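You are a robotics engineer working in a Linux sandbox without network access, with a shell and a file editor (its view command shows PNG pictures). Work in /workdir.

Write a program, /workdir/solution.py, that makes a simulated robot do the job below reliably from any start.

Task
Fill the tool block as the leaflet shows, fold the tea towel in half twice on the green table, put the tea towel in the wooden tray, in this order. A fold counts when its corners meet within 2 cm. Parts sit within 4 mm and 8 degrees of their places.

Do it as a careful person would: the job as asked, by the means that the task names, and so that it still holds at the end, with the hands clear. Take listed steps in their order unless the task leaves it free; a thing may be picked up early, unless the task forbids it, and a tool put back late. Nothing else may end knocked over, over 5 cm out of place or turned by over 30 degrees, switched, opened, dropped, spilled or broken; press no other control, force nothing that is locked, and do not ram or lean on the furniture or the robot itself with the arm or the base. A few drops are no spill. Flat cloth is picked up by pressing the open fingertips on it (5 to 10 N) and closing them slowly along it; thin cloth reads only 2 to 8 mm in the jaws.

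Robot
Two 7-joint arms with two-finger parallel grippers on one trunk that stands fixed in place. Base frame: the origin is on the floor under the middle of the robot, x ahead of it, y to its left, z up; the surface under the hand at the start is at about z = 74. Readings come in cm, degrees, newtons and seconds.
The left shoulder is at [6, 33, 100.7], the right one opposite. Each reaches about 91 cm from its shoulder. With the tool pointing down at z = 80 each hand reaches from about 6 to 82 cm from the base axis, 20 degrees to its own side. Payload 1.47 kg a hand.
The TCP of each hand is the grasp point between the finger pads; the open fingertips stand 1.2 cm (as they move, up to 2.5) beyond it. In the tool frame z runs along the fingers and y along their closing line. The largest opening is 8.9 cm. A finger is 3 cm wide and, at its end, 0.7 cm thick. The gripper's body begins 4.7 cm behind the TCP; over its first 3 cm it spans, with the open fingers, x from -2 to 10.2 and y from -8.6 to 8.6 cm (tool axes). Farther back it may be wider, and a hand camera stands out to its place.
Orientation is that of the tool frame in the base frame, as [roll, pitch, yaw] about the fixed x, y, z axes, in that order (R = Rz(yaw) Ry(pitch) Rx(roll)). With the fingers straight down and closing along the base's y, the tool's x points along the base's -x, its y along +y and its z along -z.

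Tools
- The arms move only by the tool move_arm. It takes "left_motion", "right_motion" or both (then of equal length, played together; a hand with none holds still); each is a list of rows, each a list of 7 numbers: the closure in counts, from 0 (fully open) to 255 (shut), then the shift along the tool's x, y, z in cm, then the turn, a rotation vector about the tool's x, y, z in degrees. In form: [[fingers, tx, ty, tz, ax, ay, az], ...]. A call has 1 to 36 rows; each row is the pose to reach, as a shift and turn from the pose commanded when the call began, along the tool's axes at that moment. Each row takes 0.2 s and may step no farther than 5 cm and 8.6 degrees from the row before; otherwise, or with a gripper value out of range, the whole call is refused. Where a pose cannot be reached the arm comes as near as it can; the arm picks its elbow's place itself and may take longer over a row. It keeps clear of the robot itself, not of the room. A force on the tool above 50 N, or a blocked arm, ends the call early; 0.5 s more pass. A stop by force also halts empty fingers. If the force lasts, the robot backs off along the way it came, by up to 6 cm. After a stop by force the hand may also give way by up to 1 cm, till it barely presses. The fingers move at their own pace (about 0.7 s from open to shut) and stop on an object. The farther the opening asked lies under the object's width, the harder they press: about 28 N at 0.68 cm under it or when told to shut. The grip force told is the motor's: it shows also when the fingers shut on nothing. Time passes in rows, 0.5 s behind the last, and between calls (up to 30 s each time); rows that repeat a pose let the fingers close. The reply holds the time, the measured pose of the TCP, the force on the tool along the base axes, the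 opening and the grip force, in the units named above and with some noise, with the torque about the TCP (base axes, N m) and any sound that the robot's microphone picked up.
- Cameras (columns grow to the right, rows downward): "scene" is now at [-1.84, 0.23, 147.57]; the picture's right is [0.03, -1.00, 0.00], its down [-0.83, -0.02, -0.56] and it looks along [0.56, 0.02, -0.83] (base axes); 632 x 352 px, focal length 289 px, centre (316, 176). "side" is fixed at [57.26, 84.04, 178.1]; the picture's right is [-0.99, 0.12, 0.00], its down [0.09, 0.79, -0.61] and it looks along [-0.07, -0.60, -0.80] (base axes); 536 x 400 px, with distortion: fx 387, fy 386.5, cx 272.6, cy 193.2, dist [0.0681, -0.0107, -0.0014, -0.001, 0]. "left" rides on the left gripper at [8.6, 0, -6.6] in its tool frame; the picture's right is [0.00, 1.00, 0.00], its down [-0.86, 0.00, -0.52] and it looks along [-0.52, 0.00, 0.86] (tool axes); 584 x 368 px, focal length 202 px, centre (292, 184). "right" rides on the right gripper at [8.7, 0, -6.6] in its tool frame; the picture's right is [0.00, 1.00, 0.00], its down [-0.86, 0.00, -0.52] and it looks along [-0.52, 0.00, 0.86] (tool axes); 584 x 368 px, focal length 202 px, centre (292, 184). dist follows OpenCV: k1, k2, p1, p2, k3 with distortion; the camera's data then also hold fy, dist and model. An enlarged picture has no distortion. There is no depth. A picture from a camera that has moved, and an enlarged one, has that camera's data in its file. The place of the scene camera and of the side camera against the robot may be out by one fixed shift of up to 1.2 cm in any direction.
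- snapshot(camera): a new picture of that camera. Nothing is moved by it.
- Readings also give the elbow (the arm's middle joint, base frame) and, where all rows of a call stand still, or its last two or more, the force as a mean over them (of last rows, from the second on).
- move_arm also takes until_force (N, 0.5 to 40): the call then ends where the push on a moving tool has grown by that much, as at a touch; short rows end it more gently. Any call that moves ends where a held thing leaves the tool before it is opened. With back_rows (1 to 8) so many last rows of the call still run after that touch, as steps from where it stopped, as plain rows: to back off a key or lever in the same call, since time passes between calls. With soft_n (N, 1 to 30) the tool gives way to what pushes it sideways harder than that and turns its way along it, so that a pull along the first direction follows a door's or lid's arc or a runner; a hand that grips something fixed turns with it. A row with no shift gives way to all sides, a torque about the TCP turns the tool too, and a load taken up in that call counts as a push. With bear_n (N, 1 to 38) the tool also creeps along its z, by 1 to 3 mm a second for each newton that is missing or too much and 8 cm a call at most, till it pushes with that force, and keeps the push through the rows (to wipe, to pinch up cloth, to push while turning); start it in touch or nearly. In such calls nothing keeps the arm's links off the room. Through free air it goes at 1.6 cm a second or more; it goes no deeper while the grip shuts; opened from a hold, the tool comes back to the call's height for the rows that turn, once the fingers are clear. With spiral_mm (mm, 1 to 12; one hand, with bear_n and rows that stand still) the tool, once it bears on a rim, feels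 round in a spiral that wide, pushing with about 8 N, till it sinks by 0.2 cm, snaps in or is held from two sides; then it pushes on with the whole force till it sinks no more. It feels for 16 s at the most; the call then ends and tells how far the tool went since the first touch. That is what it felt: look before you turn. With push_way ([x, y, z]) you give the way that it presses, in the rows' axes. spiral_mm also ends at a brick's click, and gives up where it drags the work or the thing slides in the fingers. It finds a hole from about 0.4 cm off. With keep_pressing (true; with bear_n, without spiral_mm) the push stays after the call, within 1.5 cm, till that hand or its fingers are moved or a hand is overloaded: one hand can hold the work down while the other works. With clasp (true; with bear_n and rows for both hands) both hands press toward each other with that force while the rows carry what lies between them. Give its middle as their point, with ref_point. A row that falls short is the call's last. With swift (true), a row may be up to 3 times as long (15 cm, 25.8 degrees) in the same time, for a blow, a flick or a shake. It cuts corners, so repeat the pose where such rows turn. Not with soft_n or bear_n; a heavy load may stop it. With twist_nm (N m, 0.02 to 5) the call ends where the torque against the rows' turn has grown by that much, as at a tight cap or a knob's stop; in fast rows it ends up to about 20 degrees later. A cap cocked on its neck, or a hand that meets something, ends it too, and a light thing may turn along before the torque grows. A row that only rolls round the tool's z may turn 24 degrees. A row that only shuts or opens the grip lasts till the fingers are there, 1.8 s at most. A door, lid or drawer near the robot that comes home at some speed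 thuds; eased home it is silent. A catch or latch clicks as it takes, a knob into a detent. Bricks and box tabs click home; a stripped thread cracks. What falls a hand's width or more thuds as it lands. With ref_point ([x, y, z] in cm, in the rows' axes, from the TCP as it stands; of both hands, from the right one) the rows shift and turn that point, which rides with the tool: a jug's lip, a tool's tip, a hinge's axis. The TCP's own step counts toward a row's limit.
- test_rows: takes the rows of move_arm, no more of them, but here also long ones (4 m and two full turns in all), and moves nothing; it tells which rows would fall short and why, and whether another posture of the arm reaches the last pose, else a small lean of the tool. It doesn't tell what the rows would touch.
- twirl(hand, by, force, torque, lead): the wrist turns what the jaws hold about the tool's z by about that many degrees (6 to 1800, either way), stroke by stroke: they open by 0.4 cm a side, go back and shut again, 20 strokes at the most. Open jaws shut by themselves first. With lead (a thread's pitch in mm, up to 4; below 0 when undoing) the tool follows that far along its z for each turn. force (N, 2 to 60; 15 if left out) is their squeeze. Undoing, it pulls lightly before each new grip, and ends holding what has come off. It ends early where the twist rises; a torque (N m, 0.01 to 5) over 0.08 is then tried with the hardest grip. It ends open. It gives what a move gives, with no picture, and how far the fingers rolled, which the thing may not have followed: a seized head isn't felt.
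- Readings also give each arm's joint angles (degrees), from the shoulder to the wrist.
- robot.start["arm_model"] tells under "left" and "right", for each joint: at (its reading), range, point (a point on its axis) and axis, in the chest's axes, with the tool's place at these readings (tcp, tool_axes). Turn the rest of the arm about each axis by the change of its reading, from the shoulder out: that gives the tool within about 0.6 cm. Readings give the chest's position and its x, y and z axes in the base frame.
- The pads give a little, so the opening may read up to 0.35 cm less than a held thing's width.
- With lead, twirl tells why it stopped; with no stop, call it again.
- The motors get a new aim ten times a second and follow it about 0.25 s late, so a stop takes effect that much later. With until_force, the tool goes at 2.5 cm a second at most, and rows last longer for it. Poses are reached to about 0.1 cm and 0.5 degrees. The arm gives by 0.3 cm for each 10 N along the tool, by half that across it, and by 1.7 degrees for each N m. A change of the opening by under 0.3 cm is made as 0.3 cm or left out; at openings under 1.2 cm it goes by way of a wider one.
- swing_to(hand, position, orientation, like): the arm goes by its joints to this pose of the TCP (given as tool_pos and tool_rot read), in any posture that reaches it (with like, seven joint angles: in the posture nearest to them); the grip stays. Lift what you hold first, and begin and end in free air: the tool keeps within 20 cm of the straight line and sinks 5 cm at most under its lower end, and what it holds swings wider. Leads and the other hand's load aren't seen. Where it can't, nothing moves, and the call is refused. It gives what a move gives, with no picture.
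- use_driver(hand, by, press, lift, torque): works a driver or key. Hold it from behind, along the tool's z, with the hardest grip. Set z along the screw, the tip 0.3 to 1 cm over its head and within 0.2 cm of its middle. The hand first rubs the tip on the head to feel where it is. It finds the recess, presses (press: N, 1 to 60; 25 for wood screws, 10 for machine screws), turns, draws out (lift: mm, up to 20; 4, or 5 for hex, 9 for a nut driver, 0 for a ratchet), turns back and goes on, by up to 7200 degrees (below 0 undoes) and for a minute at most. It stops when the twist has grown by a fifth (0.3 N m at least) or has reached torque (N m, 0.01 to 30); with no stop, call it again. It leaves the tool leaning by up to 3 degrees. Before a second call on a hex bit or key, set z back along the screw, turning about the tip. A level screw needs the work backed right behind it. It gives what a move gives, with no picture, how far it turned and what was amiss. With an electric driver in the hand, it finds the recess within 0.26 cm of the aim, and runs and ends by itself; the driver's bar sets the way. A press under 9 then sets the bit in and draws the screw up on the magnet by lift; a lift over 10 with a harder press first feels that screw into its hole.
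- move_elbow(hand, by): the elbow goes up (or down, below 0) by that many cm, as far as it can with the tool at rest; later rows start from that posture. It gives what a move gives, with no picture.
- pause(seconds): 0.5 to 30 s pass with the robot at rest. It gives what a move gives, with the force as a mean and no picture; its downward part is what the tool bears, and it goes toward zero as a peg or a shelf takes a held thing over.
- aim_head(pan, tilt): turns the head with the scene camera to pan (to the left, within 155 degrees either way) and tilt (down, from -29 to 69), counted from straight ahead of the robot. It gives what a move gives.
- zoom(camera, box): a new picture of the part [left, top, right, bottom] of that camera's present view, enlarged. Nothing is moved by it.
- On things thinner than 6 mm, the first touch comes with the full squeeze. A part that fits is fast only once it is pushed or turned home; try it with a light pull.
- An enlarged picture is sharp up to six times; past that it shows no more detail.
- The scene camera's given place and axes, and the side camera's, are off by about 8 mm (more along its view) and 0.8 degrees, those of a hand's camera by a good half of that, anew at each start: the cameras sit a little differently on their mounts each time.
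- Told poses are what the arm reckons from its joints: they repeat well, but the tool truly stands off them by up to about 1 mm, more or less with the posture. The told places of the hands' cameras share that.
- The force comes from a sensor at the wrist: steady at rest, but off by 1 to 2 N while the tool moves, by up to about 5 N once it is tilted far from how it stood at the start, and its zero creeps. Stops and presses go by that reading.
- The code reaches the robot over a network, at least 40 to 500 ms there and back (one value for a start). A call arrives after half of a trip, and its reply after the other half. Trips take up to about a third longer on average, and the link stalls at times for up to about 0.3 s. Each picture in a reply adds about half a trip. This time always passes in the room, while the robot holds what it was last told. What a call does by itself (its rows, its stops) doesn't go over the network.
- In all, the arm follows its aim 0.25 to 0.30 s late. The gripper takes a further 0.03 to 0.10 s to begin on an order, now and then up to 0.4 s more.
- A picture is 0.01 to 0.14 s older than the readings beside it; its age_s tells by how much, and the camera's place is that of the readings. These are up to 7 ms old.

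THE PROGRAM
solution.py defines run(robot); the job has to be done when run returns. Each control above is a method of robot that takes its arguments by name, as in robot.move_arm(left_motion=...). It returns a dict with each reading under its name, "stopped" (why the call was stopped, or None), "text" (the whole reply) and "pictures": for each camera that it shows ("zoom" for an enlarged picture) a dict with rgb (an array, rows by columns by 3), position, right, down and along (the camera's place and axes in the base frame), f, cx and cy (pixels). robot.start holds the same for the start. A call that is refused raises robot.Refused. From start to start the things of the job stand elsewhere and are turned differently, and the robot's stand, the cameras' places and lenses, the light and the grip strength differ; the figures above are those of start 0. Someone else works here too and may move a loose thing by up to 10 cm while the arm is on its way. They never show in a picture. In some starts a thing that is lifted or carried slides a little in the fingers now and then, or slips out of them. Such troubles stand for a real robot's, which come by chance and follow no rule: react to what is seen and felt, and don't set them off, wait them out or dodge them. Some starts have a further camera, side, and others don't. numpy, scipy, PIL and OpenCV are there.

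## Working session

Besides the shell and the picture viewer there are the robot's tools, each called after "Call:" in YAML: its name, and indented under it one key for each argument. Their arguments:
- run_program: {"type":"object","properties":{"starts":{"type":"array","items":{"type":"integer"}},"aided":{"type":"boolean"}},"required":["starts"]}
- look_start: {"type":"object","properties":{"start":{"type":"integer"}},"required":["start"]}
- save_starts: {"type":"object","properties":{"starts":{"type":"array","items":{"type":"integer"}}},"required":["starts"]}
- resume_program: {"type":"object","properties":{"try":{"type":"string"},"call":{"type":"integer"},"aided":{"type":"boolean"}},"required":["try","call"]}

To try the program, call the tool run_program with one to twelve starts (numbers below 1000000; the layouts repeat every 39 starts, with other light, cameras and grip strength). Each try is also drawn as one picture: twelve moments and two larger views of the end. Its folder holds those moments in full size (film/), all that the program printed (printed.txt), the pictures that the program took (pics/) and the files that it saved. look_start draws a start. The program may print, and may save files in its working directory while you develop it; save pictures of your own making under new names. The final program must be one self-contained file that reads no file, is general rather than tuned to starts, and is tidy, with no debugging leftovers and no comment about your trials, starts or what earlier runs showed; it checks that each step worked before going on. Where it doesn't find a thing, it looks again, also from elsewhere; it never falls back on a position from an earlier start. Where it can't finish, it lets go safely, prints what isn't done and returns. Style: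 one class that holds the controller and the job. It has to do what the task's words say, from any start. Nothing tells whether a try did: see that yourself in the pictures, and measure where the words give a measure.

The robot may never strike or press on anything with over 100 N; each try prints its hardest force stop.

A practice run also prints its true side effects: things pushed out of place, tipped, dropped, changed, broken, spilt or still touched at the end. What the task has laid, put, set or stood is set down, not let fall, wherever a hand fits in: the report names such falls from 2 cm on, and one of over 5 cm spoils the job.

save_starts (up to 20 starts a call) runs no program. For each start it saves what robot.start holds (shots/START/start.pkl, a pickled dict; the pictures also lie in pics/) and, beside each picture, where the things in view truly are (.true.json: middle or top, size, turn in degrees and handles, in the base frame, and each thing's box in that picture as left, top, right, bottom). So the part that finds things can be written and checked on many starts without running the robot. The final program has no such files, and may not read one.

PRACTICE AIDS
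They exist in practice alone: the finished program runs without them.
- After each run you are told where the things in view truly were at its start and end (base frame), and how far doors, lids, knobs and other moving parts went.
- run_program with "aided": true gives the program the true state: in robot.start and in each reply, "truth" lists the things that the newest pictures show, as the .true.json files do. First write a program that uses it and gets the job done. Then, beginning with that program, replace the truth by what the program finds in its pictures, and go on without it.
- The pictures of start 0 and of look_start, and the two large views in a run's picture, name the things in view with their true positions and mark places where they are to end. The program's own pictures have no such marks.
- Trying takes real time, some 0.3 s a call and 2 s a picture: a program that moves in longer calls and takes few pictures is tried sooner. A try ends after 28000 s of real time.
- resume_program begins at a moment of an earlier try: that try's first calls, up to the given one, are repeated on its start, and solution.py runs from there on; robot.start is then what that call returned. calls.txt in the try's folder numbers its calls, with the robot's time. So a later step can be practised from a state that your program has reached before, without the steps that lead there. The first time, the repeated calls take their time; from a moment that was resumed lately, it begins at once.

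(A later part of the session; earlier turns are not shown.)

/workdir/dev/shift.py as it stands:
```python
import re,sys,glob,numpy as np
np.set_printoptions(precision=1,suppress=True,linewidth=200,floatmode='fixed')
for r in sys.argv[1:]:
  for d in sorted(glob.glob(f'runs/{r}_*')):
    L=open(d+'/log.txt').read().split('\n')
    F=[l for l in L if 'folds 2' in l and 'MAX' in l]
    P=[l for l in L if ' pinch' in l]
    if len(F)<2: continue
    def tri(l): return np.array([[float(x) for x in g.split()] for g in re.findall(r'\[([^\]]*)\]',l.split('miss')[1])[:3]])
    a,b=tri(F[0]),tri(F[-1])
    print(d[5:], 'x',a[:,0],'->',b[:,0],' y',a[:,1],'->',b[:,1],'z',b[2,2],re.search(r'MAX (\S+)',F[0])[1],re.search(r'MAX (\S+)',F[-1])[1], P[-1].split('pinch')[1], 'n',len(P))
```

Call:
run_program:
  starts: [27302,27307,27309,27312,27316,27318,27322,27325,27326,27330,27331,27337]
  aided: true

```text
start 27302: the program ran to its end; ended at 880 s after 372 calls; force stops 0; side effects: none; picture: runs/071_start27302/film.png
truly, at the start (base frame, cm): tool block middle [65.3, 22.3, 76.0], turned 103.0 degrees; little spade middle [45.7, 26.6, 74.7], turned -180.0 degrees; little rake middle [35.3, 26.4, 74.7], turned -177.0 degrees; little tamper middle [50.3, 22.1, 74.7], turned -178.0 degrees; little brush middle [41.5, 24.7, 74.7], turned 180.0 degrees; little dibber middle [54.3, 25.5, 74.7], turned 178.0 degrees; gravel vial middle [78.7, -5.7, 77.0], turned 32.0 degrees; sand vial middle [69.5, 1.7, 77.0], turned -156.0 degrees; charcoal vial middle [82.8, -12.8, 77.0], turned 34.0 degrees; chalk vial middle [68.8, -6.5, 77.0], turned -101.0 degrees; bark vial middle [73.6, -11.4, 77.0], turned -171.0 degrees; tea towel middle [50.3, -14.3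, 74.1], its own corners [[35.9, -35.0, 74.1], [64.0, -34.7, 74.1], [64.1, 5.6, 74.1], [36.0, 5.3, 74.1]], 100% lying open; green table top [71.5, -10.0, 74.0], turned 90.0 degrees; wooden tray top [59.2, -47.8, 74.5], turned 91.0 degrees; wooden tray middle [59.2, -47.8, 75.4], turned -89.0 degrees
truly, at the end (base frame, cm): tool block middle [65.3, 22.3, 76.0], turned 103.0 degrees; little spade middle [64.8, 12.6, 82.4], turned 103.0 degrees; little rake middle [63.8, 17.2, 81.9], turned 103.0 degrees; little tamper middle [62.8, 21.8, 81.9], turned 103.0 degrees; little brush middle [61.8, 26.3, 82.2], turned 102.0 degrees; little dibber middle [60.7, 31.0, 82.3], turned 102.0 degrees; gravel vial middle [69.2, 13.5, 79.4], turned 77.0 degrees; sand vial middle [68.2, 18.1, 79.4], turned -118.0 degrees; charcoal vial middle [67.2, 22.7, 79.4], turned 97.0 degrees; chalk vial middle [66.0, 27.3, 79.4], turned 124.0 degrees; bark vial middle [65.1, 31.8, 79.4], turned -124.0 degrees; tea towel middle [59.0, -47.8, 74.9], its own corners [[68.4, -54.6, 74.6], [68.2, -54.6, 74.8], [68.5, -55.0, 74.9], [68.1, -54.4, 75.8]], 28% lying open; green table top [71.5, -10.0, 74.0], turned 90.0 degrees; wooden tray top [59.1, -47.8, 74.5], turned 91.0 degrees; wooden tray middle [59.1, -47.8, 75.4], turned -89.0 degrees; folded yellow t-shirt middle [56.5, 66.8, 77.1], turned -89.0 degrees

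start 27307: the program ran to its end; ended at 799 s after 336 calls; force stops 0; side effects: none; picture: runs/071_start27307/film.png
truly, at the start (base frame, cm): tool block middle [56.3, 49.5, 76.0], turned -86.0 degrees; little spade middle [35.4, 37.5, 74.7], turned 174.0 degrees; little rake middle [25.7, 35.6, 74.7], turned -172.0 degrees; little tamper middle [40.4, 38.9, 74.7], turned -174.0 degrees; little brush middle [30.6, 37.1, 74.7], turned -180.0 degrees; little dibber middle [45.2, 42.4, 74.7], turned -174.0 degrees; gravel vial middle [41.7, 25.2, 77.0], turned 176.0 degrees; sand vial middle [64.5, 14.1, 77.0], turned 98.0 degrees; charcoal vial middle [63.8, 2.5, 77.0], turned 99.0 degrees; chalk vial middle [63.7, 24.9, 77.0], turned -23.0 degrees; bark vial middle [32.3, 24.8, 77.0], turned 144.0 degrees; tea towel middle [40.9, 0.1, 74.1], its own corners [[26.1, -20.4, 74.1], [54.2, -20.6, 74.1], [55.0, 19.7, 74.1], [26.9, 19.9, 74.1]], 100% lying open; green table top [61.5, 5.0, 74.0], turned 90.0 degrees; wooden tray top [44.4, -36.8, 74.5], turned 63.0 degrees; folded yellow t-shirt middle [46.5, 81.8, 77.1], turned -89.0 degrees; folded yellow t-shirt middle [46.8, 82.2, 75.0], turned -91.0 degrees
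truly, at the end (base frame, cm): tool block middle [56.3, 49.5, 76.0], turned -86.0 degrees; little spade middle [58.2, 59.0, 82.4], turned 94.0 degrees; little rake middle [58.6, 54.4, 81.9], turned 94.0 degrees; little tamper middle [58.9, 49.7, 81.9], turned 94.0 degrees; little brush middle [59.2, 44.9, 82.2], turned 93.0 degrees; little dibber middle [59.5, 40.2, 82.3], turned 94.0 degrees; gravel vial middle [54.0, 58.7, 79.4], turned -168.0 degrees; sand vial middle [54.2, 54.1, 79.4], turned 120.0 degrees; charcoal vial middle [54.5, 49.3, 79.4], turned 134.0 degrees; chalk vial middle [54.9, 44.7, 79.4], turned 160.0 degrees; bark vial middle [55.2, 40.0, 79.4], turned 165.0 degrees; tea towel middle [43.8, -35.5, 74.9], its own corners [[48.7, -46.1, 74.6], [48.7, -45.9, 74.8], [48.8, -46.3, 74.9], [48.7, -45.7, 75.9]], 28% lying open; green table top [61.5, 5.0, 74.0], turned 90.0 degrees; wooden tray top [44.0, -35.9, 74.5], turned 64.0 degrees; wooden tray middle [44.0, -35.9, 75.4], turned -116.0 degrees; folded yellow t-shirt middle [46.5, 81.8, 77.1], turned -89.0 degrees

start 27309: the program ran to its end; ended at 672 s after 309 calls; force stops 0; side effects: none; picture: runs/071_start27309/film.png
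truly, at the start (base frame, cm): tool block middle [60.3, 35.1, 76.0], turned -74.0 degrees; little spade middle [40.0, 28.2, 74.7], turned 178.0 degrees; little rake middle [30.0, 33.2, 74.7], turned -178.0 degrees; little tamper middle [44.2, 36.5, 74.7], turned 176.0 degrees; little brush middle [35.8, 32.9, 74.7], turned -177.0 degrees; little dibber middle [49.4, 34.8, 74.7], turned 177.0 degrees; gravel vial middle [63.7, 14.2, 77.0], turned 160.0 degrees; sand vial middle [63.3, -3.7, 77.0], turned -52.0 degrees; charcoal vial middle [64.0, 6.7, 77.0], turned -57.0 degrees; chalk vial middle [79.2, -14.1, 77.0], turned -163.0 degrees; bark vial middle [70.2, 1.3, 77.0], turned -109.0 degrees; tea towel middle [43.6, -5.4, 74.1], its own corners [[28.5, -25.7, 74.1], [56.7, -26.2, 74.1], [58.0, 14.0, 74.1], [29.8, 14.6, 74.1]], 100% lying open; green table top [66.5, 0.0, 74.0], turned 90.0 degrees; wooden tray top [53.5, -39.6, 74.5], turned 111.0 degrees; wooden tray middle [53.5, -39.6, 75.4], turned -69.0 degrees
truly, at the end (base frame, cm): tool block middle [60.3, 35.3, 76.0], turned -74.0 degrees; little spade middle [60.2, 45.0, 82.4], turned 106.0 degrees; little rake middle [61.6, 40.5, 81.9], turned 106.0 degrees; little tamper middle [62.8, 36.0, 81.9], turned 106.0 degrees; little brush middle [64.1, 31.5, 82.2], turned 106.0 degrees; little dibber middle [65.5, 26.9, 82.3], turned 106.0 degrees; gravel vial middle [56.0, 43.9, 79.4], turned -166.0 degrees; sand vial middle [57.4, 39.3, 79.4], turned -3.0 degrees; charcoal vial middle [58.6, 34.7, 79.4], turned -17.0 degrees; chalk vial middle [59.9, 30.2, 79.4], turned -116.0 degrees; bark vial middle [61.3, 25.8, 79.4], turned -66.0 degrees; tea towel middle [52.6, -39.0, 74.9], its own corners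 [[64.1, -42.2, 74.6], [63.9, -42.1, 74.8], [64.0, -41.8, 74.9], [63.1, -41.6, 75.8]], 27% lying open; green table top [66.5, 0.0, 74.0], turned 90.0 degrees; wooden tray top [53.3, -39.6, 74.5], turned 111.0 degrees; wooden tray middle [53.3, -39.6, 75.4], turned -69.0 degrees; folded yellow t-shirt middle [51.5, 76.8, 77.1], turned -89.0 degrees

start 27312: the program ran to its end; ended at 767 s after 348 calls; force stops 0; side effects: none; picture: runs/071_start27312/film.png
truly, at the start (base frame, cm): tool block middle [62.7, 22.2, 76.0], turned -89.0 degrees; little spade middle [40.9, 25.5, 74.7], turned 174.0 degrees; little rake middle [31.5, 22.1, 74.7], turned -180.0 degrees; little tamper middle [46.1, 25.3, 74.7], turned -177.0 degrees; little brush middle [35.5, 23.7, 74.7], turned 177.0 degrees; little dibber middle [51.4, 29.0, 74.7], turned -170.0 degrees; gravel vial middle [69.0, 3.6, 77.0], turned 125.0 degrees; sand vial middle [65.3, -8.2, 77.0], turned 133.0 degrees; charcoal vial middle [63.8, -19.4, 77.0], turned -94.0 degrees; chalk vial middle [61.8, 5.9, 77.0], turned -161.0 degrees; bark vial middle [54.2, 9.4, 77.0], turned 126.0 degrees; tea towel middle [44.7, -13.4, 74.1], its own corners [[29.9, -33.8, 74.1], [58.0, -34.1, 74.1], [58.9, 6.2, 74.1], [30.7, 6.4, 74.1]], 100% lying open; green table top [66.5, -10.0, 74.0], turned 90.0 degrees; wooden tray top [51.4, -53.9, 74.5], turned 103.0 degrees
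truly, at the end (base frame, cm): tool block middle [62.8, 22.2, 76.0], turned -89.0 degrees; little spade middle [65.0, 31.7, 82.4], turned 92.0 degrees; little rake middle [65.2, 27.0, 81.9], turned 92.0 degrees; little tamper middle [65.4, 22.3, 81.9], turned 92.0 degrees; little brush middle [65.5, 17.6, 82.2], turned 92.0 degrees; little dibber middle [65.6, 12.9, 82.3], turned 92.0 degrees; gravel vial middle [60.8, 31.6, 79.4], turned 153.0 degrees; sand vial middle [60.9, 26.8, 79.4], turned 169.0 degrees; charcoal vial middle [60.9, 22.1, 79.4], turned -49.0 degrees; chalk vial middle [61.1, 17.5, 79.4], turned -94.0 degrees; bark vial middle [61.2, 12.8, 79.4], turned 154.0 degrees; tea towel middle [51.4, -52.2, 74.9], its own corners [[61.4, -57.4, 74.6], [61.1, -57.2, 74.8], [62.0, -58.7, 74.6], [61.1, -58.2, 75.7]], 28% lying open; green table top [66.5, -10.0, 74.0], turned 90.0 degrees; wooden tray top [51.8, -51.8, 74.5], turned 102.0 degrees; wooden tray middle [51.8, -51.8, 75.4], turned -78.0 degrees; folded yellow t-shirt middle [51.5, 66.8, 77.1], turned -89.0 degrees

start 27316: the program ran to its end; ended at 718 s after 344 calls; force stops 0; side effects: none; picture: runs/071_start27316/film.png
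truly, at the start (base frame, cm): tool block middle [71.8, 28.9, 76.0], turned -93.0 degrees; little spade middle [51.6, 30.0, 74.7], turned 177.0 degrees; little rake middle [40.9, 31.6, 74.7], turned 176.0 degrees; little tamper middle [55.3, 28.1, 74.7], turned -180.0 degrees; little brush middle [46.5, 27.3, 74.7], turned 178.0 degrees; little dibber middle [60.4, 30.9, 74.7], turned 172.0 degrees; gravel vial middle [82.4, -16.5, 77.0], turned 173.0 degrees; sand vial middle [78.7, -8.9, 77.0], turned 135.0 degrees; charcoal vial middle [74.8, 13.0, 77.0], turned 168.0 degrees; chalk vial middle [62.1, 15.7, 77.0], turned 155.0 degrees; bark vial middle [76.1, -16.2, 77.0], turned 6.0 degrees; tea towel middle [54.7, -8.4, 74.1], its own corners [[39.9, -28.8, 74.1], [68.0, -29.1, 74.1], [68.9, 11.2, 74.1], [40.7, 11.5, 74.1]], 100% lying open; green table top [76.5, -5.0, 74.0], turned 90.0 degrees; wooden tray top [60.9, -46.4, 74.5], turned 75.0 degrees
truly, at the end (base frame, cm): tool block middle [71.8, 28.9, 76.0], turned -93.0 degrees; little spade middle [74.9, 38.1, 82.4], turned 87.0 degrees; little rake middle [74.7, 33.5, 81.9], turned 86.0 degrees; little tamper middle [74.4, 28.7, 81.9], turned 86.0 degrees; little brush middle [74.1, 24.1, 82.2], turned 86.0 degrees; little dibber middle [73.9, 19.4, 82.3], turned 86.0 degrees; gravel vial middle [70.6, 38.4, 79.4], turned -142.0 degrees; sand vial middle [70.3, 33.7, 79.4], turned 162.0 degrees; charcoal vial middle [70.0, 29.0, 79.4], turned 116.0 degrees; chalk vial middle [69.7, 24.4, 79.4], turned 166.0 degrees; bark vial middle [69.5, 19.7, 79.4], turned 37.0 degrees; tea towel middle [60.1, -45.1, 74.9], its own corners [[66.5, -54.6, 74.6], [66.5, -54.4, 74.8], [66.7, -55.1, 74.9],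 [66.8, -54.3, 75.8]], 28% lying open; green table top [76.5, -5.0, 74.0], turned 90.0 degrees; wooden tray top [60.4, -46.0, 74.5], turned 73.0 degrees; wooden tray middle [60.4, -46.0, 75.4], turned -107.0 degrees; folded yellow t-shirt middle [61.5, 71.8, 77.1], turned -89.0 degrees

start 27318: the program ran to its end; ended at 702 s after 332 calls; force stops 0; side effects: none; picture: runs/071_start27318/film.png
truly, at the start (base frame, cm): tool block middle [57.6, 38.9, 76.0], turned -99.0 degrees; little spade middle [35.2, 33.2, 74.7], turned -176.0 degrees; little rake middle [25.5, 33.4, 74.7], turned -174.0 degrees; little tamper middle [40.1, 42.6, 74.7], turned 179.0 degrees; little brush middle [30.2, 32.5, 74.7], turned 178.0 degrees; little dibber middle [44.7, 34.2, 74.7], turned 178.0 degrees; gravel vial middle [57.4, 13.6, 77.0], turned 126.0 degrees; sand vial middle [74.5, -0.3, 77.0], turned 2.0 degrees; charcoal vial middle [63.3, 0.2, 77.0], turned 176.0 degrees; chalk vial middle [57.2, 22.3, 77.0], turned -65.0 degrees; bark vial middle [57.3, -1.9, 77.0], turned 106.0 degrees; tea towel middle [37.5, 0.0, 74.1], its own corners [[21.9, -19.8, 74.1], [49.4, -20.7, 76.0], [52.5, 18.9, 74.1], [24.4, 20.3, 74.1]], 100% lying open; green table top [61.5, 5.0, 74.0], turned 90.0 degrees; wooden tray top [52.7, -34.6, 74.5], turned 62.0 degrees; tool block leaflet middle [77.0, 28.2, 87.3], turned -89.0 degrees; wooden tray middle [52.7, -34.6, 75.4], turned -118.0 degrees
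truly, at the end (base frame, cm): tool block middle [57.6, 38.9, 76.0], turned -99.0 degrees; little spade middle [61.7, 47.8, 82.4], turned 81.0 degrees; little rake middle [61.0, 43.2, 81.9], turned 81.0 degrees; little tamper middle [60.2, 38.5, 81.9], turned 81.0 degrees; little brush middle [59.4, 33.9, 82.2], turned 81.0 degrees; little dibber middle [58.6, 29.2, 82.3], turned 81.0 degrees; gravel vial middle [57.5, 48.6, 79.4], turned 137.0 degrees; sand vial middle [56.7, 43.9, 79.4], turned -21.0 degrees; charcoal vial middle [55.9, 39.2, 79.4], turned -163.0 degrees; chalk vial middle [55.1, 34.6, 79.4], turned -64.0 degrees; bark vial middle [54.4, 30.0, 79.4], turned 131.0 degrees; tea towel middle [52.9, -33.5, 75.0], its own corners [[58.6, -43.2, 74.6], [58.1, -42.7, 74.7], [59.1, -44.2, 74.6], [58.7, -43.9, 75.8]], 28% lying open; green table top [61.5, 5.0, 74.0], turned 90.0 degrees; wooden tray top [53.2, -35.0, 74.5], turned 64.0 degrees; wooden tray middle [53.2, -35.0, 75.4], turned -116.0 degrees; folded yellow t-shirt middle [46.5, 81.8, 77.1], turned -89.0 degrees

start 27322: the program ran to its end; ended at 695 s after 337 calls; force stops 0; side effects: none; picture: runs/071_start27322/film.png
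truly, at the start (base frame, cm): tool block middle [66.4, 20.2, 76.0], turned -100.0 degrees; little spade middle [45.7, 21.6, 74.7], turned -180.0 degrees; little rake middle [36.0, 22.9, 74.7], turned -177.0 degrees; little tamper middle [50.9, 27.2, 74.7], turned -176.0 degrees; little brush middle [41.4, 23.7, 74.7], turned 176.0 degrees; little dibber middle [56.3, 24.1, 74.7], turned -173.0 degrees; gravel vial middle [75.3, -15.3, 77.0], turned -109.0 degrees; sand vial middle [67.0, -3.4, 77.0], turned -45.0 degrees; charcoal vial middle [66.7, -16.1, 77.0], turned 175.0 degrees; chalk vial middle [52.1, 10.2, 77.0], turned 56.0 degrees; bark vial middle [45.1, 10.1, 77.0], turned 138.0 degrees; tea towel middle [48.1, -15.1, 74.1], its own corners [[33.0, -35.3, 74.1], [61.1, -35.9, 74.1], [62.5, 4.3, 74.1], [34.4, 4.9, 74.1]], 100% lying open; green table top [71.5, -10.0, 74.0], turned 90.0 degrees; wooden tray top [62.6, -52.3, 74.5], turned 71.0 degrees; wooden tray middle [62.6, -52.3, 75.4], turned -109.0 degrees
truly, at the end (base frame, cm): tool block middle [66.5, 20.2, 76.0], turned -100.0 degrees; little spade middle [70.5, 29.1, 82.4], turned 80.0 degrees; little rake middle [69.8, 24.4, 81.9], turned 81.0 degrees; little tamper middle [69.0, 19.8, 81.9], turned 80.0 degrees; little brush middle [68.2, 15.1, 82.2], turned 80.0 degrees; little dibber middle [67.4, 10.5, 82.3], turned 81.0 degrees; gravel vial middle [66.2, 29.7, 79.4], turned -85.0 degrees; sand vial middle [65.5, 25.1, 79.4], turned -24.0 degrees; charcoal vial middle [64.7, 20.4, 79.4], turned -156.0 degrees; chalk vial middle [63.9, 15.8, 79.4], turned 73.0 degrees; bark vial middle [63.2, 11.3, 79.4], turned 159.0 degrees; tea towel middle [61.1, -48.1, 74.9], its own corners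 [[67.1, -58.0, 74.6], [67.1, -57.7, 74.8], [67.2, -58.3, 74.9], [67.7, -57.4, 75.4]], 28% lying open; green table top [71.5, -10.0, 74.0], turned 90.0 degrees; wooden tray top [61.6, -48.3, 74.5], turned 71.0 degrees; wooden tray middle [61.6, -48.3, 75.4], turned -109.0 degrees; folded yellow t-shirt middle [56.5, 66.8, 77.1], turned -89.0 degrees

start 27325: the program ran to its end; ended at 707 s after 357 calls; force stops 0; side effects: none; picture: runs/071_start27325/film.png
truly, at the start (base frame, cm): tool block middle [64.1, 45.5, 76.0], turned 100.0 degrees; little spade middle [46.2, 40.0, 74.7], turned 179.0 degrees; little rake middle [37.4, 32.7, 74.7], turned 177.0 degrees; little tamper middle [50.3, 38.1, 74.7], turned -180.0 degrees; little brush middle [41.7, 36.6, 74.7], turned 178.0 degrees; little dibber middle [53.9, 37.7, 74.7], turned -178.0 degrees; gravel vial middle [76.3, -12.5, 77.0], turned -167.0 degrees; sand vial middle [74.2, 0.8, 77.0], turned -18.0 degrees; charcoal vial middle [68.6, -5.4, 77.0], turned 31.0 degrees; chalk vial middle [67.4, 19.6, 77.0], turned 177.0 degrees; bark vial middle [68.5, 25.2, 77.0], turned -79.0 degrees; tea towel middle [51.3, 3.5, 74.1], its own corners [[36.4, -16.9, 74.1], [64.5, -17.1, 74.1], [65.5, 23.0, 74.1], [37.4, 23.3, 74.1]], 100% lying open; green table top [71.5, 5.0, 74.0], turned 90.0 degrees; wooden tray top [53.9, -35.7, 74.5], turned 104.0 degrees; wooden tray middle [53.9, -35.7, 75.4], turned -76.0 degrees; tool block leaflet middle [83.0, 34.9, 87.3], turned -90.0 degrees
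truly, at the end (base frame, cm): tool block middle [64.1, 46.3, 76.0], turned 96.0 degrees; little spade middle [62.5, 36.6, 82.4], turned 97.0 degrees; little rake middle [62.0, 41.3, 81.9], turned 97.0 degrees; little tamper middle [61.5, 46.0, 81.9], turned 96.0 degrees; little brush middle [61.0, 50.7, 82.2], turned 96.0 degrees; little dibber middle [60.5, 55.4, 82.3], turned 96.0 degrees; gravel vial middle [67.0, 37.1, 79.4], turned -129.0 degrees; sand vial middle [66.5, 41.8, 79.4], turned 17.0 degrees; charcoal vial middle [66.0, 46.5, 79.4], turned 72.0 degrees; chalk vial middle [65.5, 51.1, 79.4], turned -165.0 degrees; bark vial middle [65.0, 55.8, 79.4], turned -25.0 degrees; tea towel middle [53.6, -35.6, 74.9], its own corners [[64.4, -40.6, 74.6], [64.1, -40.4, 74.8], [64.4, -40.7, 74.9], [63.2, -40.5, 75.7]], 27% lying open; green table top [71.5, 5.0, 74.0], turned 90.0 degrees; wooden tray top [54.3, -36.1, 74.5], turned 104.0 degrees; wooden tray middle [54.3, -36.1, 75.4], turned -76.0 degrees

start 27326: the program ran to its end; ended at 652 s after 310 calls; force stops 0; side effects: none; picture: runs/071_start27326/film.png
truly, at the start (base frame, cm): tool block middle [57.7, 21.3, 76.0], turned -81.0 degrees; little spade middle [34.8, 18.0, 74.7], turned -179.0 degrees; little rake middle [26.1, 20.1, 74.7], turned 175.0 degrees; little tamper middle [39.8, 19.4, 74.7], turned 172.0 degrees; little brush middle [30.9, 18.0, 74.7], turned 178.0 degrees; little dibber middle [45.8, 19.2, 74.7], turned -167.0 degrees; gravel vial middle [41.9, 6.4, 77.0], turned 57.0 degrees; sand vial middle [58.5, -13.9, 77.0], turned 145.0 degrees; charcoal vial middle [59.0, -28.1, 77.0], turned -125.0 degrees; chalk vial middle [56.2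, -7.5, 77.0], turned 77.0 degrees; bark vial middle [71.6, -18.4, 77.0], turned 84.0 degrees; tea towel middle [39.7, -18.4, 74.1], its own corners [[24.8, -38.9, 74.1], [53.0, -39.1, 74.1], [53.9, 1.2, 74.1], [25.7, 1.4, 74.1]], 100% lying open; green table top [61.5, -15.0, 74.0], turned 90.0 degrees; wooden tray top [41.6, -56.6, 74.5], turned 75.0 degrees; tool block leaflet middle [84.1, 7.9, 87.3], turned -97.0 degrees; wooden tray middle [41.6, -56.6, 75.4], turned -105.0 degrees
truly, at the end (base frame, cm): tool block middle [57.7, 21.3, 76.0], turned -81.0 degrees; little spade middle [58.8, 31.0, 82.4], turned 99.0 degrees; little rake middle [59.5, 26.4, 81.9], turned 98.0 degrees; little tamper middle [60.2, 21.7, 81.9], turned 99.0 degrees; little brush middle [61.1, 17.0, 82.2], turned 99.0 degrees; little dibber middle [61.8, 12.4, 82.3], turned 99.0 degrees; gravel vial middle [54.5, 30.3, 79.4], turned 102.0 degrees; sand vial middle [55.3, 25.7, 79.4], turned -165.0 degrees; charcoal vial middle [56.0, 21.1, 79.4], turned -68.0 degrees; chalk vial middle [56.7, 16.4, 79.4], turned 124.0 degrees; bark vial middle [57.5, 11.8, 79.4], turned 130.0 degrees; tea towel middle [40.6, -56.1, 75.0], its own corners [[47.2, -65.6, 74.6], [47.3, -65.2, 74.8], [47.6, -65.9, 74.9], [47.9, -65.0, 75.5]], 28% lying open; green table top [61.5, -15.0, 74.0], turned 90.0 degrees; wooden tray top [41.2, -56.4, 74.5], turned 74.0 degrees; wooden tray middle [41.2, -56.4, 75.4], turned -106.0 degrees; folded yellow t-shirt middle [46.5, 61.8, 77.1], turned -89.0 degrees

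start 27330: the program ran to its end; ended at 582 s after 301 calls; force stops 0; side effects: none; picture: runs/071_start27330/film.png
truly, at the start (base frame, cm): tool block middle [60.5, 49.2, 76.0], turned -72.0 degrees; little spade middle [40.6, 40.0, 74.7], turned 172.0 degrees; little rake middle [30.4, 34.1, 74.7], turned 178.0 degrees; little tamper middle [45.3, 38.1, 74.7], turned -180.0 degrees; little brush middle [35.7, 37.1, 74.7], turned 177.0 degrees; little dibber middle [48.9, 38.5, 74.7], turned -179.0 degrees; gravel vial middle [66.7, 13.1, 77.0], turned -131.0 degrees; sand vial middle [74.7, 3.8, 77.0], turned 33.0 degrees; charcoal vial middle [63.4, -4.6, 77.0], turned 8.0 degrees; chalk vial middle [69.0, 3.4, 77.0], turned -73.0 degrees; bark vial middle [61.3, 13.5, 77.0], turned -98.0 degrees; tea towel middle [42.2, 2.1, 74.1], its own corners [[27.2, -18.3, 74.1], [55.4, -18.6, 74.1], [56.5, 21.6, 74.1], [28.4, 22.0, 74.1]], 100% lying open; green table top [66.5, 5.0, 74.0], turned 90.0 degrees; wooden tray top [46.6, -33.8, 74.5], turned 88.0 degrees; wooden tray middle [46.6, -33.8, 75.4], turned -92.0 degrees
truly, at the end (base frame, cm): tool block middle [60.6, 49.2, 76.0], turned -72.0 degrees; little spade middle [60.2, 58.9, 82.4], turned 108.0 degrees; little rake middle [61.6, 54.5, 81.9], turned 107.0 degrees; little tamper middle [63.0, 50.0, 81.9], turned 107.0 degrees; little brush middle [64.4, 45.5, 82.2], turned 108.0 degrees; little dibber middle [65.9, 41.1, 82.3], turned 108.0 degrees; gravel vial middle [56.1, 57.6, 79.4], turned -95.0 degrees; sand vial middle [57.5, 53.1, 79.4], turned 74.0 degrees; charcoal vial middle [58.9, 48.7, 79.4], turned 59.0 degrees; chalk vial middle [60.3, 44.2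, 79.4], turned -30.0 degrees; bark vial middle [61.7, 39.8, 79.4], turned -61.0 degrees; tea towel middle [46.3, -35.0, 74.9], its own corners [[54.4, -43.1, 74.6], [54.1, -42.9, 74.8], [54.8, -43.9, 74.9], [53.8, -43.9, 75.6]], 28% lying open; green table top [66.5, 5.0, 74.0], turned 90.0 degrees; wooden tray top [46.7, -34.3, 74.5], turned 87.0 degrees; wooden tray middle [46.7, -34.3, 75.4], turned -93.0 degrees

start 27331: the program ran to its end; ended at 713 s after 337 calls; force stops 0; side effects: none; picture: runs/071_start27331/film.png
truly, at the start (base frame, cm): tool block middle [56.7, 27.6, 76.0], turned -86.0 degrees; little spade middle [36.3, 23.6, 74.7], turned -178.0 degrees; little rake middle [25.8, 26.4, 74.7], turned 170.0 degrees; little tamper middle [41.8, 18.1, 74.7], turned 173.0 degrees; little brush middle [31.5, 24.3, 74.7], turned 175.0 degrees; little dibber middle [46.9, 26.0, 74.7], turned 179.0 degrees; gravel vial middle [61.7, -0.4, 77.0], turned -83.0 degrees; sand vial middle [56.6, -10.2, 77.0], turned 167.0 degrees; charcoal vial middle [57.9, -15.8, 77.0], turned 168.0 degrees; chalk vial middle [75.0, -10.1, 77.0], turned -41.0 degrees; bark vial middle [67.8, -5.2, 77.0], turned -10.0 degrees; tea towel middle [38.1, -13.9, 74.1], its own corners [[24.5, -35.2, 74.1], [52.5, -33.8, 74.1], [51.1, 6.5, 74.1], [23.0, 5.1, 74.1]], 100% lying open; green table top [61.5, -10.0, 74.0], turned 90.0 degrees; wooden tray top [49.6, -47.1, 74.5], turned 90.0 degrees; wooden tray middle [49.6, -47.1, 75.4], turned -90.0 degrees; tool block leaflet middle [77.8, 25.1, 87.3], turned -98.0 degrees
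truly, at the end (base frame, cm): tool block middle [56.8, 27.6, 76.0], turned -86.0 degrees; little spade middle [58.6, 37.1, 82.4], turned 93.0 degrees; little rake middle [59.0, 32.5, 81.9], turned 93.0 degrees; little tamper middle [59.4, 27.8, 81.9], turned 94.0 degrees; little brush middle [59.7, 23.0, 82.2], turned 94.0 degrees; little dibber middle [60.0, 18.4, 82.3], turned 94.0 degrees; gravel vial middle [54.3, 36.8, 79.4], turned -48.0 degrees; sand vial middle [54.7, 32.1, 79.4], turned -149.0 degrees; charcoal vial middle [55.0, 27.5, 79.4], turned -145.0 degrees; chalk vial middle [55.4, 22.7, 79.4], turned -5.0 degrees; bark vial middle [55.8, 18.1, 79.4], turned 26.0 degrees; tea towel middle [48.3, -46.8, 74.9], its own corners [[57.6, -54.4, 74.6], [57.2, -54.3, 74.8], [57.0, -54.7, 74.9], [56.2, -54.7, 75.6]], 27% lying open; green table top [61.5, -10.0, 74.0], turned 90.0 degrees; wooden tray top [49.0, -46.8, 74.5], turned 89.0 degrees; wooden tray middle [49.0, -46.8, 75.4], turned -91.0 degrees; folded yellow t-shirt middle [46.5, 66.8, 77.1], turned -89.0 degrees

start 27337: the program ran to its end; ended at 678 s after 304 calls; force stops 0; side effects: none; picture: runs/071_start27337/film.png
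truly, at the start (base frame, cm): tool block middle [56.5, 33.3, 76.0], turned -82.0 degrees; little spade middle [36.4, 30.8, 74.7], turned 176.0 degrees; little rake middle [25.4, 24.5, 74.7], turned 173.0 degrees; little tamper middle [40.9, 30.1, 74.7], turned -175.0 degrees; little brush middle [31.4, 29.9, 74.7], turned 178.0 degrees; little dibber middle [45.3, 27.9, 74.7], turned 177.0 degrees; gravel vial middle [57.5, 14.5, 77.0], turned -120.0 degrees; sand vial middle [70.2, -1.2, 77.0], turned -51.0 degrees; charcoal vial middle [63.6, 6.4, 77.0], turned 156.0 degrees; chalk vial middle [64.0, 15.2, 77.0], turned -125.0 degrees; bark vial middle [58.4, -12.6, 77.0], turned 137.0 degrees; tea towel middle [37.8, -4.7, 74.1], its own corners [[22.3, -24.6, 74.1], [50.4, -25.8, 74.1], [52.6, 14.4, 74.1], [24.5, 15.6, 74.1]], 100% lying open; green table top [61.5, 0.0, 74.0], turned 90.0 degrees; wooden tray top [44.2, -42.0, 74.5], turned 65.0 degrees; wooden tray middle [44.2, -42.0, 75.4], turned -115.0 degrees
truly, at the end (base frame, cm): tool block middle [56.3, 33.8, 76.0], turned -83.0 degrees; little spade middle [57.8, 43.5, 82.4], turned 96.0 degrees; little rake middle [58.4, 38.8, 81.9], turned 97.0 degrees; little tamper middle [59.0, 34.1, 81.9], turned 96.0 degrees; little brush middle [59.5, 29.5, 82.2], turned 97.0 degrees; little dibber middle [60.1, 24.8, 82.3], turned 96.0 degrees; gravel vial middle [53.4, 43.0, 79.4], turned -93.0 degrees; sand vial middle [54.0, 38.3, 79.4], turned -16.0 degrees; charcoal vial middle [54.6, 33.6, 79.4], turned -168.0 degrees; chalk vial middle [55.2, 29.0, 79.4], turned -100.0 degrees; bark vial middle [55.8, 24.3, 79.4], turned -175.0 degrees; tea towel middle [44.3, -42.6, 74.9], its own corners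 [[49.7, -53.0, 74.6], [49.7, -52.6, 74.8], [49.3, -53.5, 74.9], [48.8, -53.0, 75.7]], 28% lying open; green table top [61.5, 0.0, 74.0], turned 90.0 degrees; wooden tray top [44.4, -42.5, 74.5], turned 65.0 degrees; wooden tray middle [44.4, -42.5, 75.4], turned -115.0 degrees; folded yellow t-shirt middle [46.5, 76.8, 77.1], turned -89.0 degrees
```

```bash
cd /workdir; python dev/shift.py 071; ls runs/071_start27302; for d in runs/071_*; do echo "== $d"; grep -h -e '!!' -e SLID -e SPIRAL -e PUSH -e stopped -e refound -e END -e aside $d/log.txt | grep -v 'as much as' | cut -c1-170; done
```

```text
071_start27302 x [-0.1 -1.1 -0.3] -> [ 0.0 -0.4  0.2]  y [ 0.4 -0.7 -1.0] -> [ 0.2 -0.1  0.3] z 1.2 1.79 1.25  [] [0.8] n 4
071_start27307 x [-0.0 -0.8  0.0] -> [ 0.2 -0.1  0.3]  y [ 0.3 -1.0 -1.2] -> [ 0.1 -0.2  0.2] z 1.3 1.92 1.36  [] [0.79] n 3
071_start27309 x [ 0.1 -0.6 -0.1] -> [0.2 0.4 0.9]  y [ 0.4 -0.8 -0.1] -> [ 0.1 -0.1  0.7] z 1.2 1.40 1.67  [] [0.8] n 3
071_start27312 x [ 0.2 -1.3  0.1] -> [ 0.2 -1.4 -0.8]  y [ 0.3 -1.1 -1.6] -> [ 0.3 -0.4  0.4] z 1.1 2.16 1.76  [] [0.76] n 5
071_start27316 x [ 0.1 -1.1  0.1] -> [ 0.2 -0.4  0.4]  y [ 0.3 -1.1 -1.6] -> [ 0.1 -0.4 -0.2] z 1.2 2.10 1.27  [] [0.76] n 3
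071_start27318 x [ 0.1 -0.8 -0.4] -> [ 0.3 -0.7 -0.6]  y [ 0.4 -1.2 -1.0] -> [ 0.7 -0.9 -0.4] z 1.2 1.82 1.81  [] [0.68] n 3
071_start27322 x [ 0.3 -0.9  0.3] -> [ 0.3 -0.2  0.8]  y [ 0.2 -1.1 -1.7] -> [ 0.1 -0.2 -0.3] z 0.8 2.03 1.17  [] [0.71] n 4
071_start27325 x [ 0.1 -0.8 -0.3] -> [ 0.2 -0.1  0.3]  y [ 0.5 -0.8  0.1] -> [0.3 0.0 1.2] z 1.1 1.58 1.63  [] [0.67] n 3
071_start27326 x [ 0.2 -1.1 -0.1] -> [ 0.4 -0.1  0.8]  y [ 0.2 -1.1 -1.6] -> [ 0.0 -0.5 -0.5] z 0.9 1.91 1.29  [] [1.16] n 3
071_start27330 x [-0.0 -0.9 -0.6] -> [ 0.1 -0.7 -0.9]  y [ 0.4 -1.0 -0.2] -> [ 0.3 -0.5  0.5] z 1.0 1.66 1.41  [] [0.73] n 3
071_start27331 x [ 0.0 -0.4 -0.3] -> [ 0.1 -0.3 -0.4]  y [ 0.5 -0.9  0.1] -> [0.4 0.6 1.4] z 1.0 1.46 1.75  [] [0.76] n 3
071_start27337 x [ 0.3 -1.0 -0.7] -> [ 0.4 -0.6 -0.4]  y [ 0.3 -0.8  0.1] -> [0.2 0.1 0.8] z 1.1 1.64 1.42  [] [0.68] n 3
calls.txt
film
film.png
log.txt
pics
printed.txt
recs.pkl
solution.py
== runs/071_start27302
[165 p41 t370] pick grey left aside yaw -8 lean 30 open 4.3
   [177] stopped: stopped in row 6 (left hand): the held thing left the tool; the commanded pose is now the measured one
!! Trying again: the gravel vial slipped out of the fingers.
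[181 p45 t412]  refound grey [69.24 -1.31 74.  ] [0. 0. 1.] err [0.04 0.09 0.  ] yaw 37.0 tilt 0
[181 p45 t412] pick grey left aside yaw -28 lean 15 open 4.9
[214 p53 t495] pick brown left aside yaw -33 lean 30 open 4.9
[247 p61 t566] pick black right aside yaw 15 lean 30 open 4.9
!! Trying again: it found no way there; nothing moved.
   [332] stopped: stopped in row 3 (right hand): the held thing left the tool; the commanded pose is now the measured one
!! The job is done.
[372 p85 t879] END real 1538 cpu 98
== runs/071_start27307
[82 p21 t189]  PUSH [ 0.01  0.   -2.03]
[126 p31 t283]  PUSH [ 0.04  0.07 -2.6 ]
   [139] stopped: stopped in row 6 (left hand): the held thing left the tool; the commanded pose is now the measured one
!! Trying again: the chalk vial slipped out of the fingers.
[141 p34 t311]  refound white [56.2  31.75 75.5 ] [-0.98 -0.22  0.  ] err [-0.03 -0.01  0.  ] yaw -77.0 tilt 90
[162 p39 t368]  PUSH [ 0.01  0.   -1.4 ]
!! Trying again: the gravel vial isn't where it was seen.
[173 p41 t391]  refound grey [76.41 49.99 75.5 ] [0.2  0.98 0.  ] err [35.31 27.73 -1.5 ] yaw 176.0 tilt 0
[192 p46 t440]  PUSH [ 0.02  0.11 -1.4 ]
   [296] stopped: stopped in row 3 (right hand): the held thing left the tool; the commanded pose is now the measured one
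!! The job is done.
[336 p76 t798] END real 1529 cpu 97
== runs/071_start27309
[29 p9 t68]  SLID pink hand [ 0.01 -0.19 -0.18] base [-0.08 -0.22  0.11] tilt 1 exp 0 w 1.48 h 16
[35 p11 t79]  PUSH [ 0.02 -0.06 -2.63]
[75 p20 t161]  SLID red hand [-0.22 -0.2  -0.04] base [ 0.19 -0.16  0.18] tilt 1 exp 0 w 1.48 h 12
[121 p31 t251]  PUSH [ 0.03  0.02 -2.76]
[223 p56 t452]  PUSH [ 0.05 -0.02 -0.02]
   [224] stopped: stopped in row 3 (left hand): it sank and bears again, or is held from two sides; the commanded pose is now the measured one
[224 p56 t462]  SPIRAL time_s: 462.2 left_tool_pos: [58.07, 30.02, 81.91] left_tool_rot: [-177.7, 38.3, -163.7] left_ft_force: [0.5, 0.5, 1.0] left_mean force: [0.16, 0.3
   [267] stopped: stopped in row 3 (right hand): the held thing left the tool; the commanded pose is now the measured one
!! The job is done.
[309 p71 t671] END real 1232 cpu 68
== runs/071_start27312
[98 p25 t215]  SLID purple hand [ 0.16 -0.19 -0.  ] base [-0.11 -0.2  -0.11] tilt 0 exp 0 w 1.48 h 12
[185 p46 t390]  PUSH [ 0.01 -0.02 -1.34]
[227 p56 t476]  PUSH [-0.03 -0.02 -0.05]
   [228] stopped: stopped in row 3 (left hand): it sank and bears again, or is held from two sides; the commanded pose is now the measured one
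[228 p56 t479]  SPIRAL time_s: 478.7 left_tool_pos: [59.54, 22.21, 82.01] left_tool_rot: [179.6, 30.3, -178.1] left_ft_force: [-0.7, -0.3, 1.0] left_mean force: [-2.16, -
   [275] stopped: stopped in row 3 (right hand): the held thing left the tool; the commanded pose is now the measured one
!! Trying again: the fingertips don't rest on the towel.
!! Trying again: the fingertips don't rest on the towel.
   [317] stopped: stopped in row 3 (right hand): the held thing left the tool; the commanded pose is now the measured one
!! The job is done.
[348 p77 t767] END real 1505 cpu 80
== runs/071_start27316
!! Trying again: the charcoal vial isn't where it was seen.
[130 p34 t268]  refound black [74.62 13.09 74.  ] [0. 0. 1.] err [-0.18  0.09  0.  ] yaw 168.0 tilt 0
[148 p39 t307]  PUSH [ 0.01  0.01 -1.4 ]
[216 p55 t438] pick grey right aside yaw 12 lean 15 open 4.9
!! Trying again: the gravel vial isn't where it was seen.
[227 p58 t463]  refound grey [ 82.3  -16.49  74.  ] [0. 0. 1.] err [-0.1   0.01  0.  ] yaw 173.0 tilt 0
[227 p58 t463] pick grey right aside yaw 12 lean 15 open 4.9
   [304] stopped: stopped in row 3 (right hand): the held thing left the tool; the commanded pose is now the measured one
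!! The job is done.
[344 p81 t718] END real 1328 cpu 106
== runs/071_start27318
[29 p11 t76]  refound blue [26.13 26.44 74.75] [-0.11  0.99  0.  ] err [-0.13  0.09  0.05] yaw -174.0 tilt 90
[155 p41 t326]  PUSH [-0.01  0.02 -0.02]
   [156] stopped: stopped in row 3 (left hand): it sank and bears again, or is held from two sides; the commanded pose is now the measured one
[156 p41 t329]  SPIRAL time_s: 329.2 left_tool_pos: [54.44, 34.67, 82.15] left_tool_rot: [179.6, 15.3, 170.7] left_ft_force: [-0.1, 0.0, 0.5] left_mean force: [-1.87, -0.
[177 p46 t367]  PUSH [ 0.08 -0.04 -1.37]
[239 p61 t487]  PUSH [ 0.03 -0.02 -1.4 ]
[248 p63 t503]  aside 0 2.5
   [254] stopped: stopped in row 3 (right hand): the held thing left the tool; the commanded pose is now the measured one
   [292] stopped: stopped in row 3 (right hand): the held thing left the tool; the commanded pose is now the measured one
!! The job is done.
[332 p78 t702] END real 1348 cpu 77
== runs/071_start27322
[37 p11 t80]  SLID pink hand [-0.12  0.23  0.04] base [0.16 0.21 0.05] tilt 0 exp 0 w 1.47 h 11
[38 p11 t83]  PUSH [-0.02  0.04 -2.92]
[203 p51 t399]  PUSH [-0.03  0.06 -0.06]
   [204] stopped: stopped in row 3 (left hand): it sank and bears again, or is held from two sides; the commanded pose is now the measured one
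[204 p51 t402]  SPIRAL time_s: 401.9 left_tool_pos: [64.6, 30.01, 81.78] left_tool_rot: [-180.0, 40.2, 170.1] left_ft_force: [-0.3, 0.4, 0.1] left_mean force: [-1.5, 0.11
[225 p56 t442]  PUSH [-0.04 -0.03 -0.05]
   [226] stopped: stopped in row 3 (left hand): it sank and bears again, or is held from two sides; the commanded pose is now the measured one
[226 p56 t446]  SPIRAL time_s: 445.5 left_tool_pos: [63.39, 20.71, 81.9] left_tool_rot: [180.0, 30.6, 170.0] left_ft_force: [-0.4, 0.0, -0.2] left_mean force: [-2.18, 0.0
   [275] stopped: stopped in row 3 (right hand): the held thing left the tool; the commanded pose is now the measured one
!! Trying again: the fingertips don't rest on the towel.
   [308] stopped: stopped in row 3 (right hand): the held thing left the tool; the commanded pose is now the measured one
!! The job is done.
[337 p75 t694] END real 1254 cpu 72
== runs/071_start27325
[77 p21 t148]  PUSH [-0.07  0.07 -2.65]
[141 p36 t265]  PUSH [ 0.02  0.   -1.39]
[164 p41 t308] pick orange left aside yaw -25 lean 15 open 4.9
[196 p49 t361]  PUSH [ 0.02  0.03 -1.42]
[199 p49 t365] pick black left aside yaw -31 lean 15 open 4.9
[234 p57 t428]  PUSH [-0.03  0.   -0.09]
[235 p57 t446]  SPIRAL time_s: 445.9 left_tool_pos: [65.9, 46.58, 82.28] left_tool_rot: [179.9, -0.1, -170.5] left_ft_force: [-6.4, -1.7, 7.8] left_mean force: [-1.29, -1
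[238 p57 t450] pick grey left aside yaw -33 lean 30 open 4.9
[271 p65 t511]  PUSH [ 0.02  0.03 -1.39]
   [315] stopped: stopped in row 3 (right hand): the held thing left the tool; the commanded pose is now the measured one
!! The job is done.
[357 p80 t707] END real 1319 cpu 78
== runs/071_start27326
[59 p17 t128]  PUSH [-0.03  0.04 -1.79]
[180 p47 t353]  PUSH [ 0.02 -0.02 -1.41]
[220 p57 t428]  PUSH [-0.03 -0.02 -0.03]
   [221] stopped: stopped in row 3 (left hand): it sank and bears again, or is held from two sides; the commanded pose is now the measured one
[221 p57 t431]  SPIRAL time_s: 431.1 left_tool_pos: [54.81, 21.0, 81.94] left_tool_rot: [-179.3, 30.7, -171.0] left_ft_force: [-0.2, 0.2, 1.0] left_mean force: [-2.04, 0.
   [268] stopped: stopped in row 3 (right hand): the held thing left the tool; the commanded pose is now the measured one
!! The job is done.
[310 p72 t651] END real 1195 cpu 64
== runs/071_start27330
[198 p51 t359]  PUSH [-0.02  0.01 -1.37]
   [261] stopped: stopped in row 3 (right hand): the held thing left the tool; the commanded pose is now the measured one
!! The job is done.
[301 p71 t582] END real 1102 cpu 63
== runs/071_start27331
[24 p9 t60]  refound grey [49.96  5.15 74.  ] [0. 0. 1.] err [-11.74   5.55   0.  ] yaw -83.0 tilt 0
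[37 p14 t115]  refound grey [61.24 -0.52 74.  ] [0. 0. 1.] err [-0.46 -0.12  0.  ] yaw -83.0 tilt 0
[42 p15 t130]  refound blue [24.89 19.39 74.75] [0.17 0.98 0.  ] err [ 0.33 -0.02  0.05] yaw 170.0 tilt 90
[59 p19 t163]  PUSH [-0.07  0.05 -2.78]
[185 p49 t398]  PUSH [ 0.01 -0.09 -1.49]
[229 p59 t479]  PUSH [ 0.03  0.   -1.41]
   [293] stopped: stopped in row 3 (right hand): the held thing left the tool; the commanded pose is now the measured one
!! The job is done.
[337 p79 t712] END real 1386 cpu 126
== runs/071_start27337
[101 p26 t216]  SLID purple hand [0.28 0.07 0.28] base [-0.02  0.07 -0.4 ] tilt 1 exp 0 w 1.48 h 9
[161 p41 t336]  PUSH [-0.02  0.   -0.05]
[162 p41 t354]  SPIRAL time_s: 353.9 left_tool_pos: [53.34, 43.01, 82.25] left_tool_rot: [-179.6, -0.1, -172.4] left_ft_force: [-2.8, -3.5, 6.7] left_mean force: [-0.64, 
   [264] stopped: stopped in row 3 (right hand): the held thing left the tool; the commanded pose is now the measured one
!! The job is done.
[304 p71 t678] END real 1208 cpu 62
```

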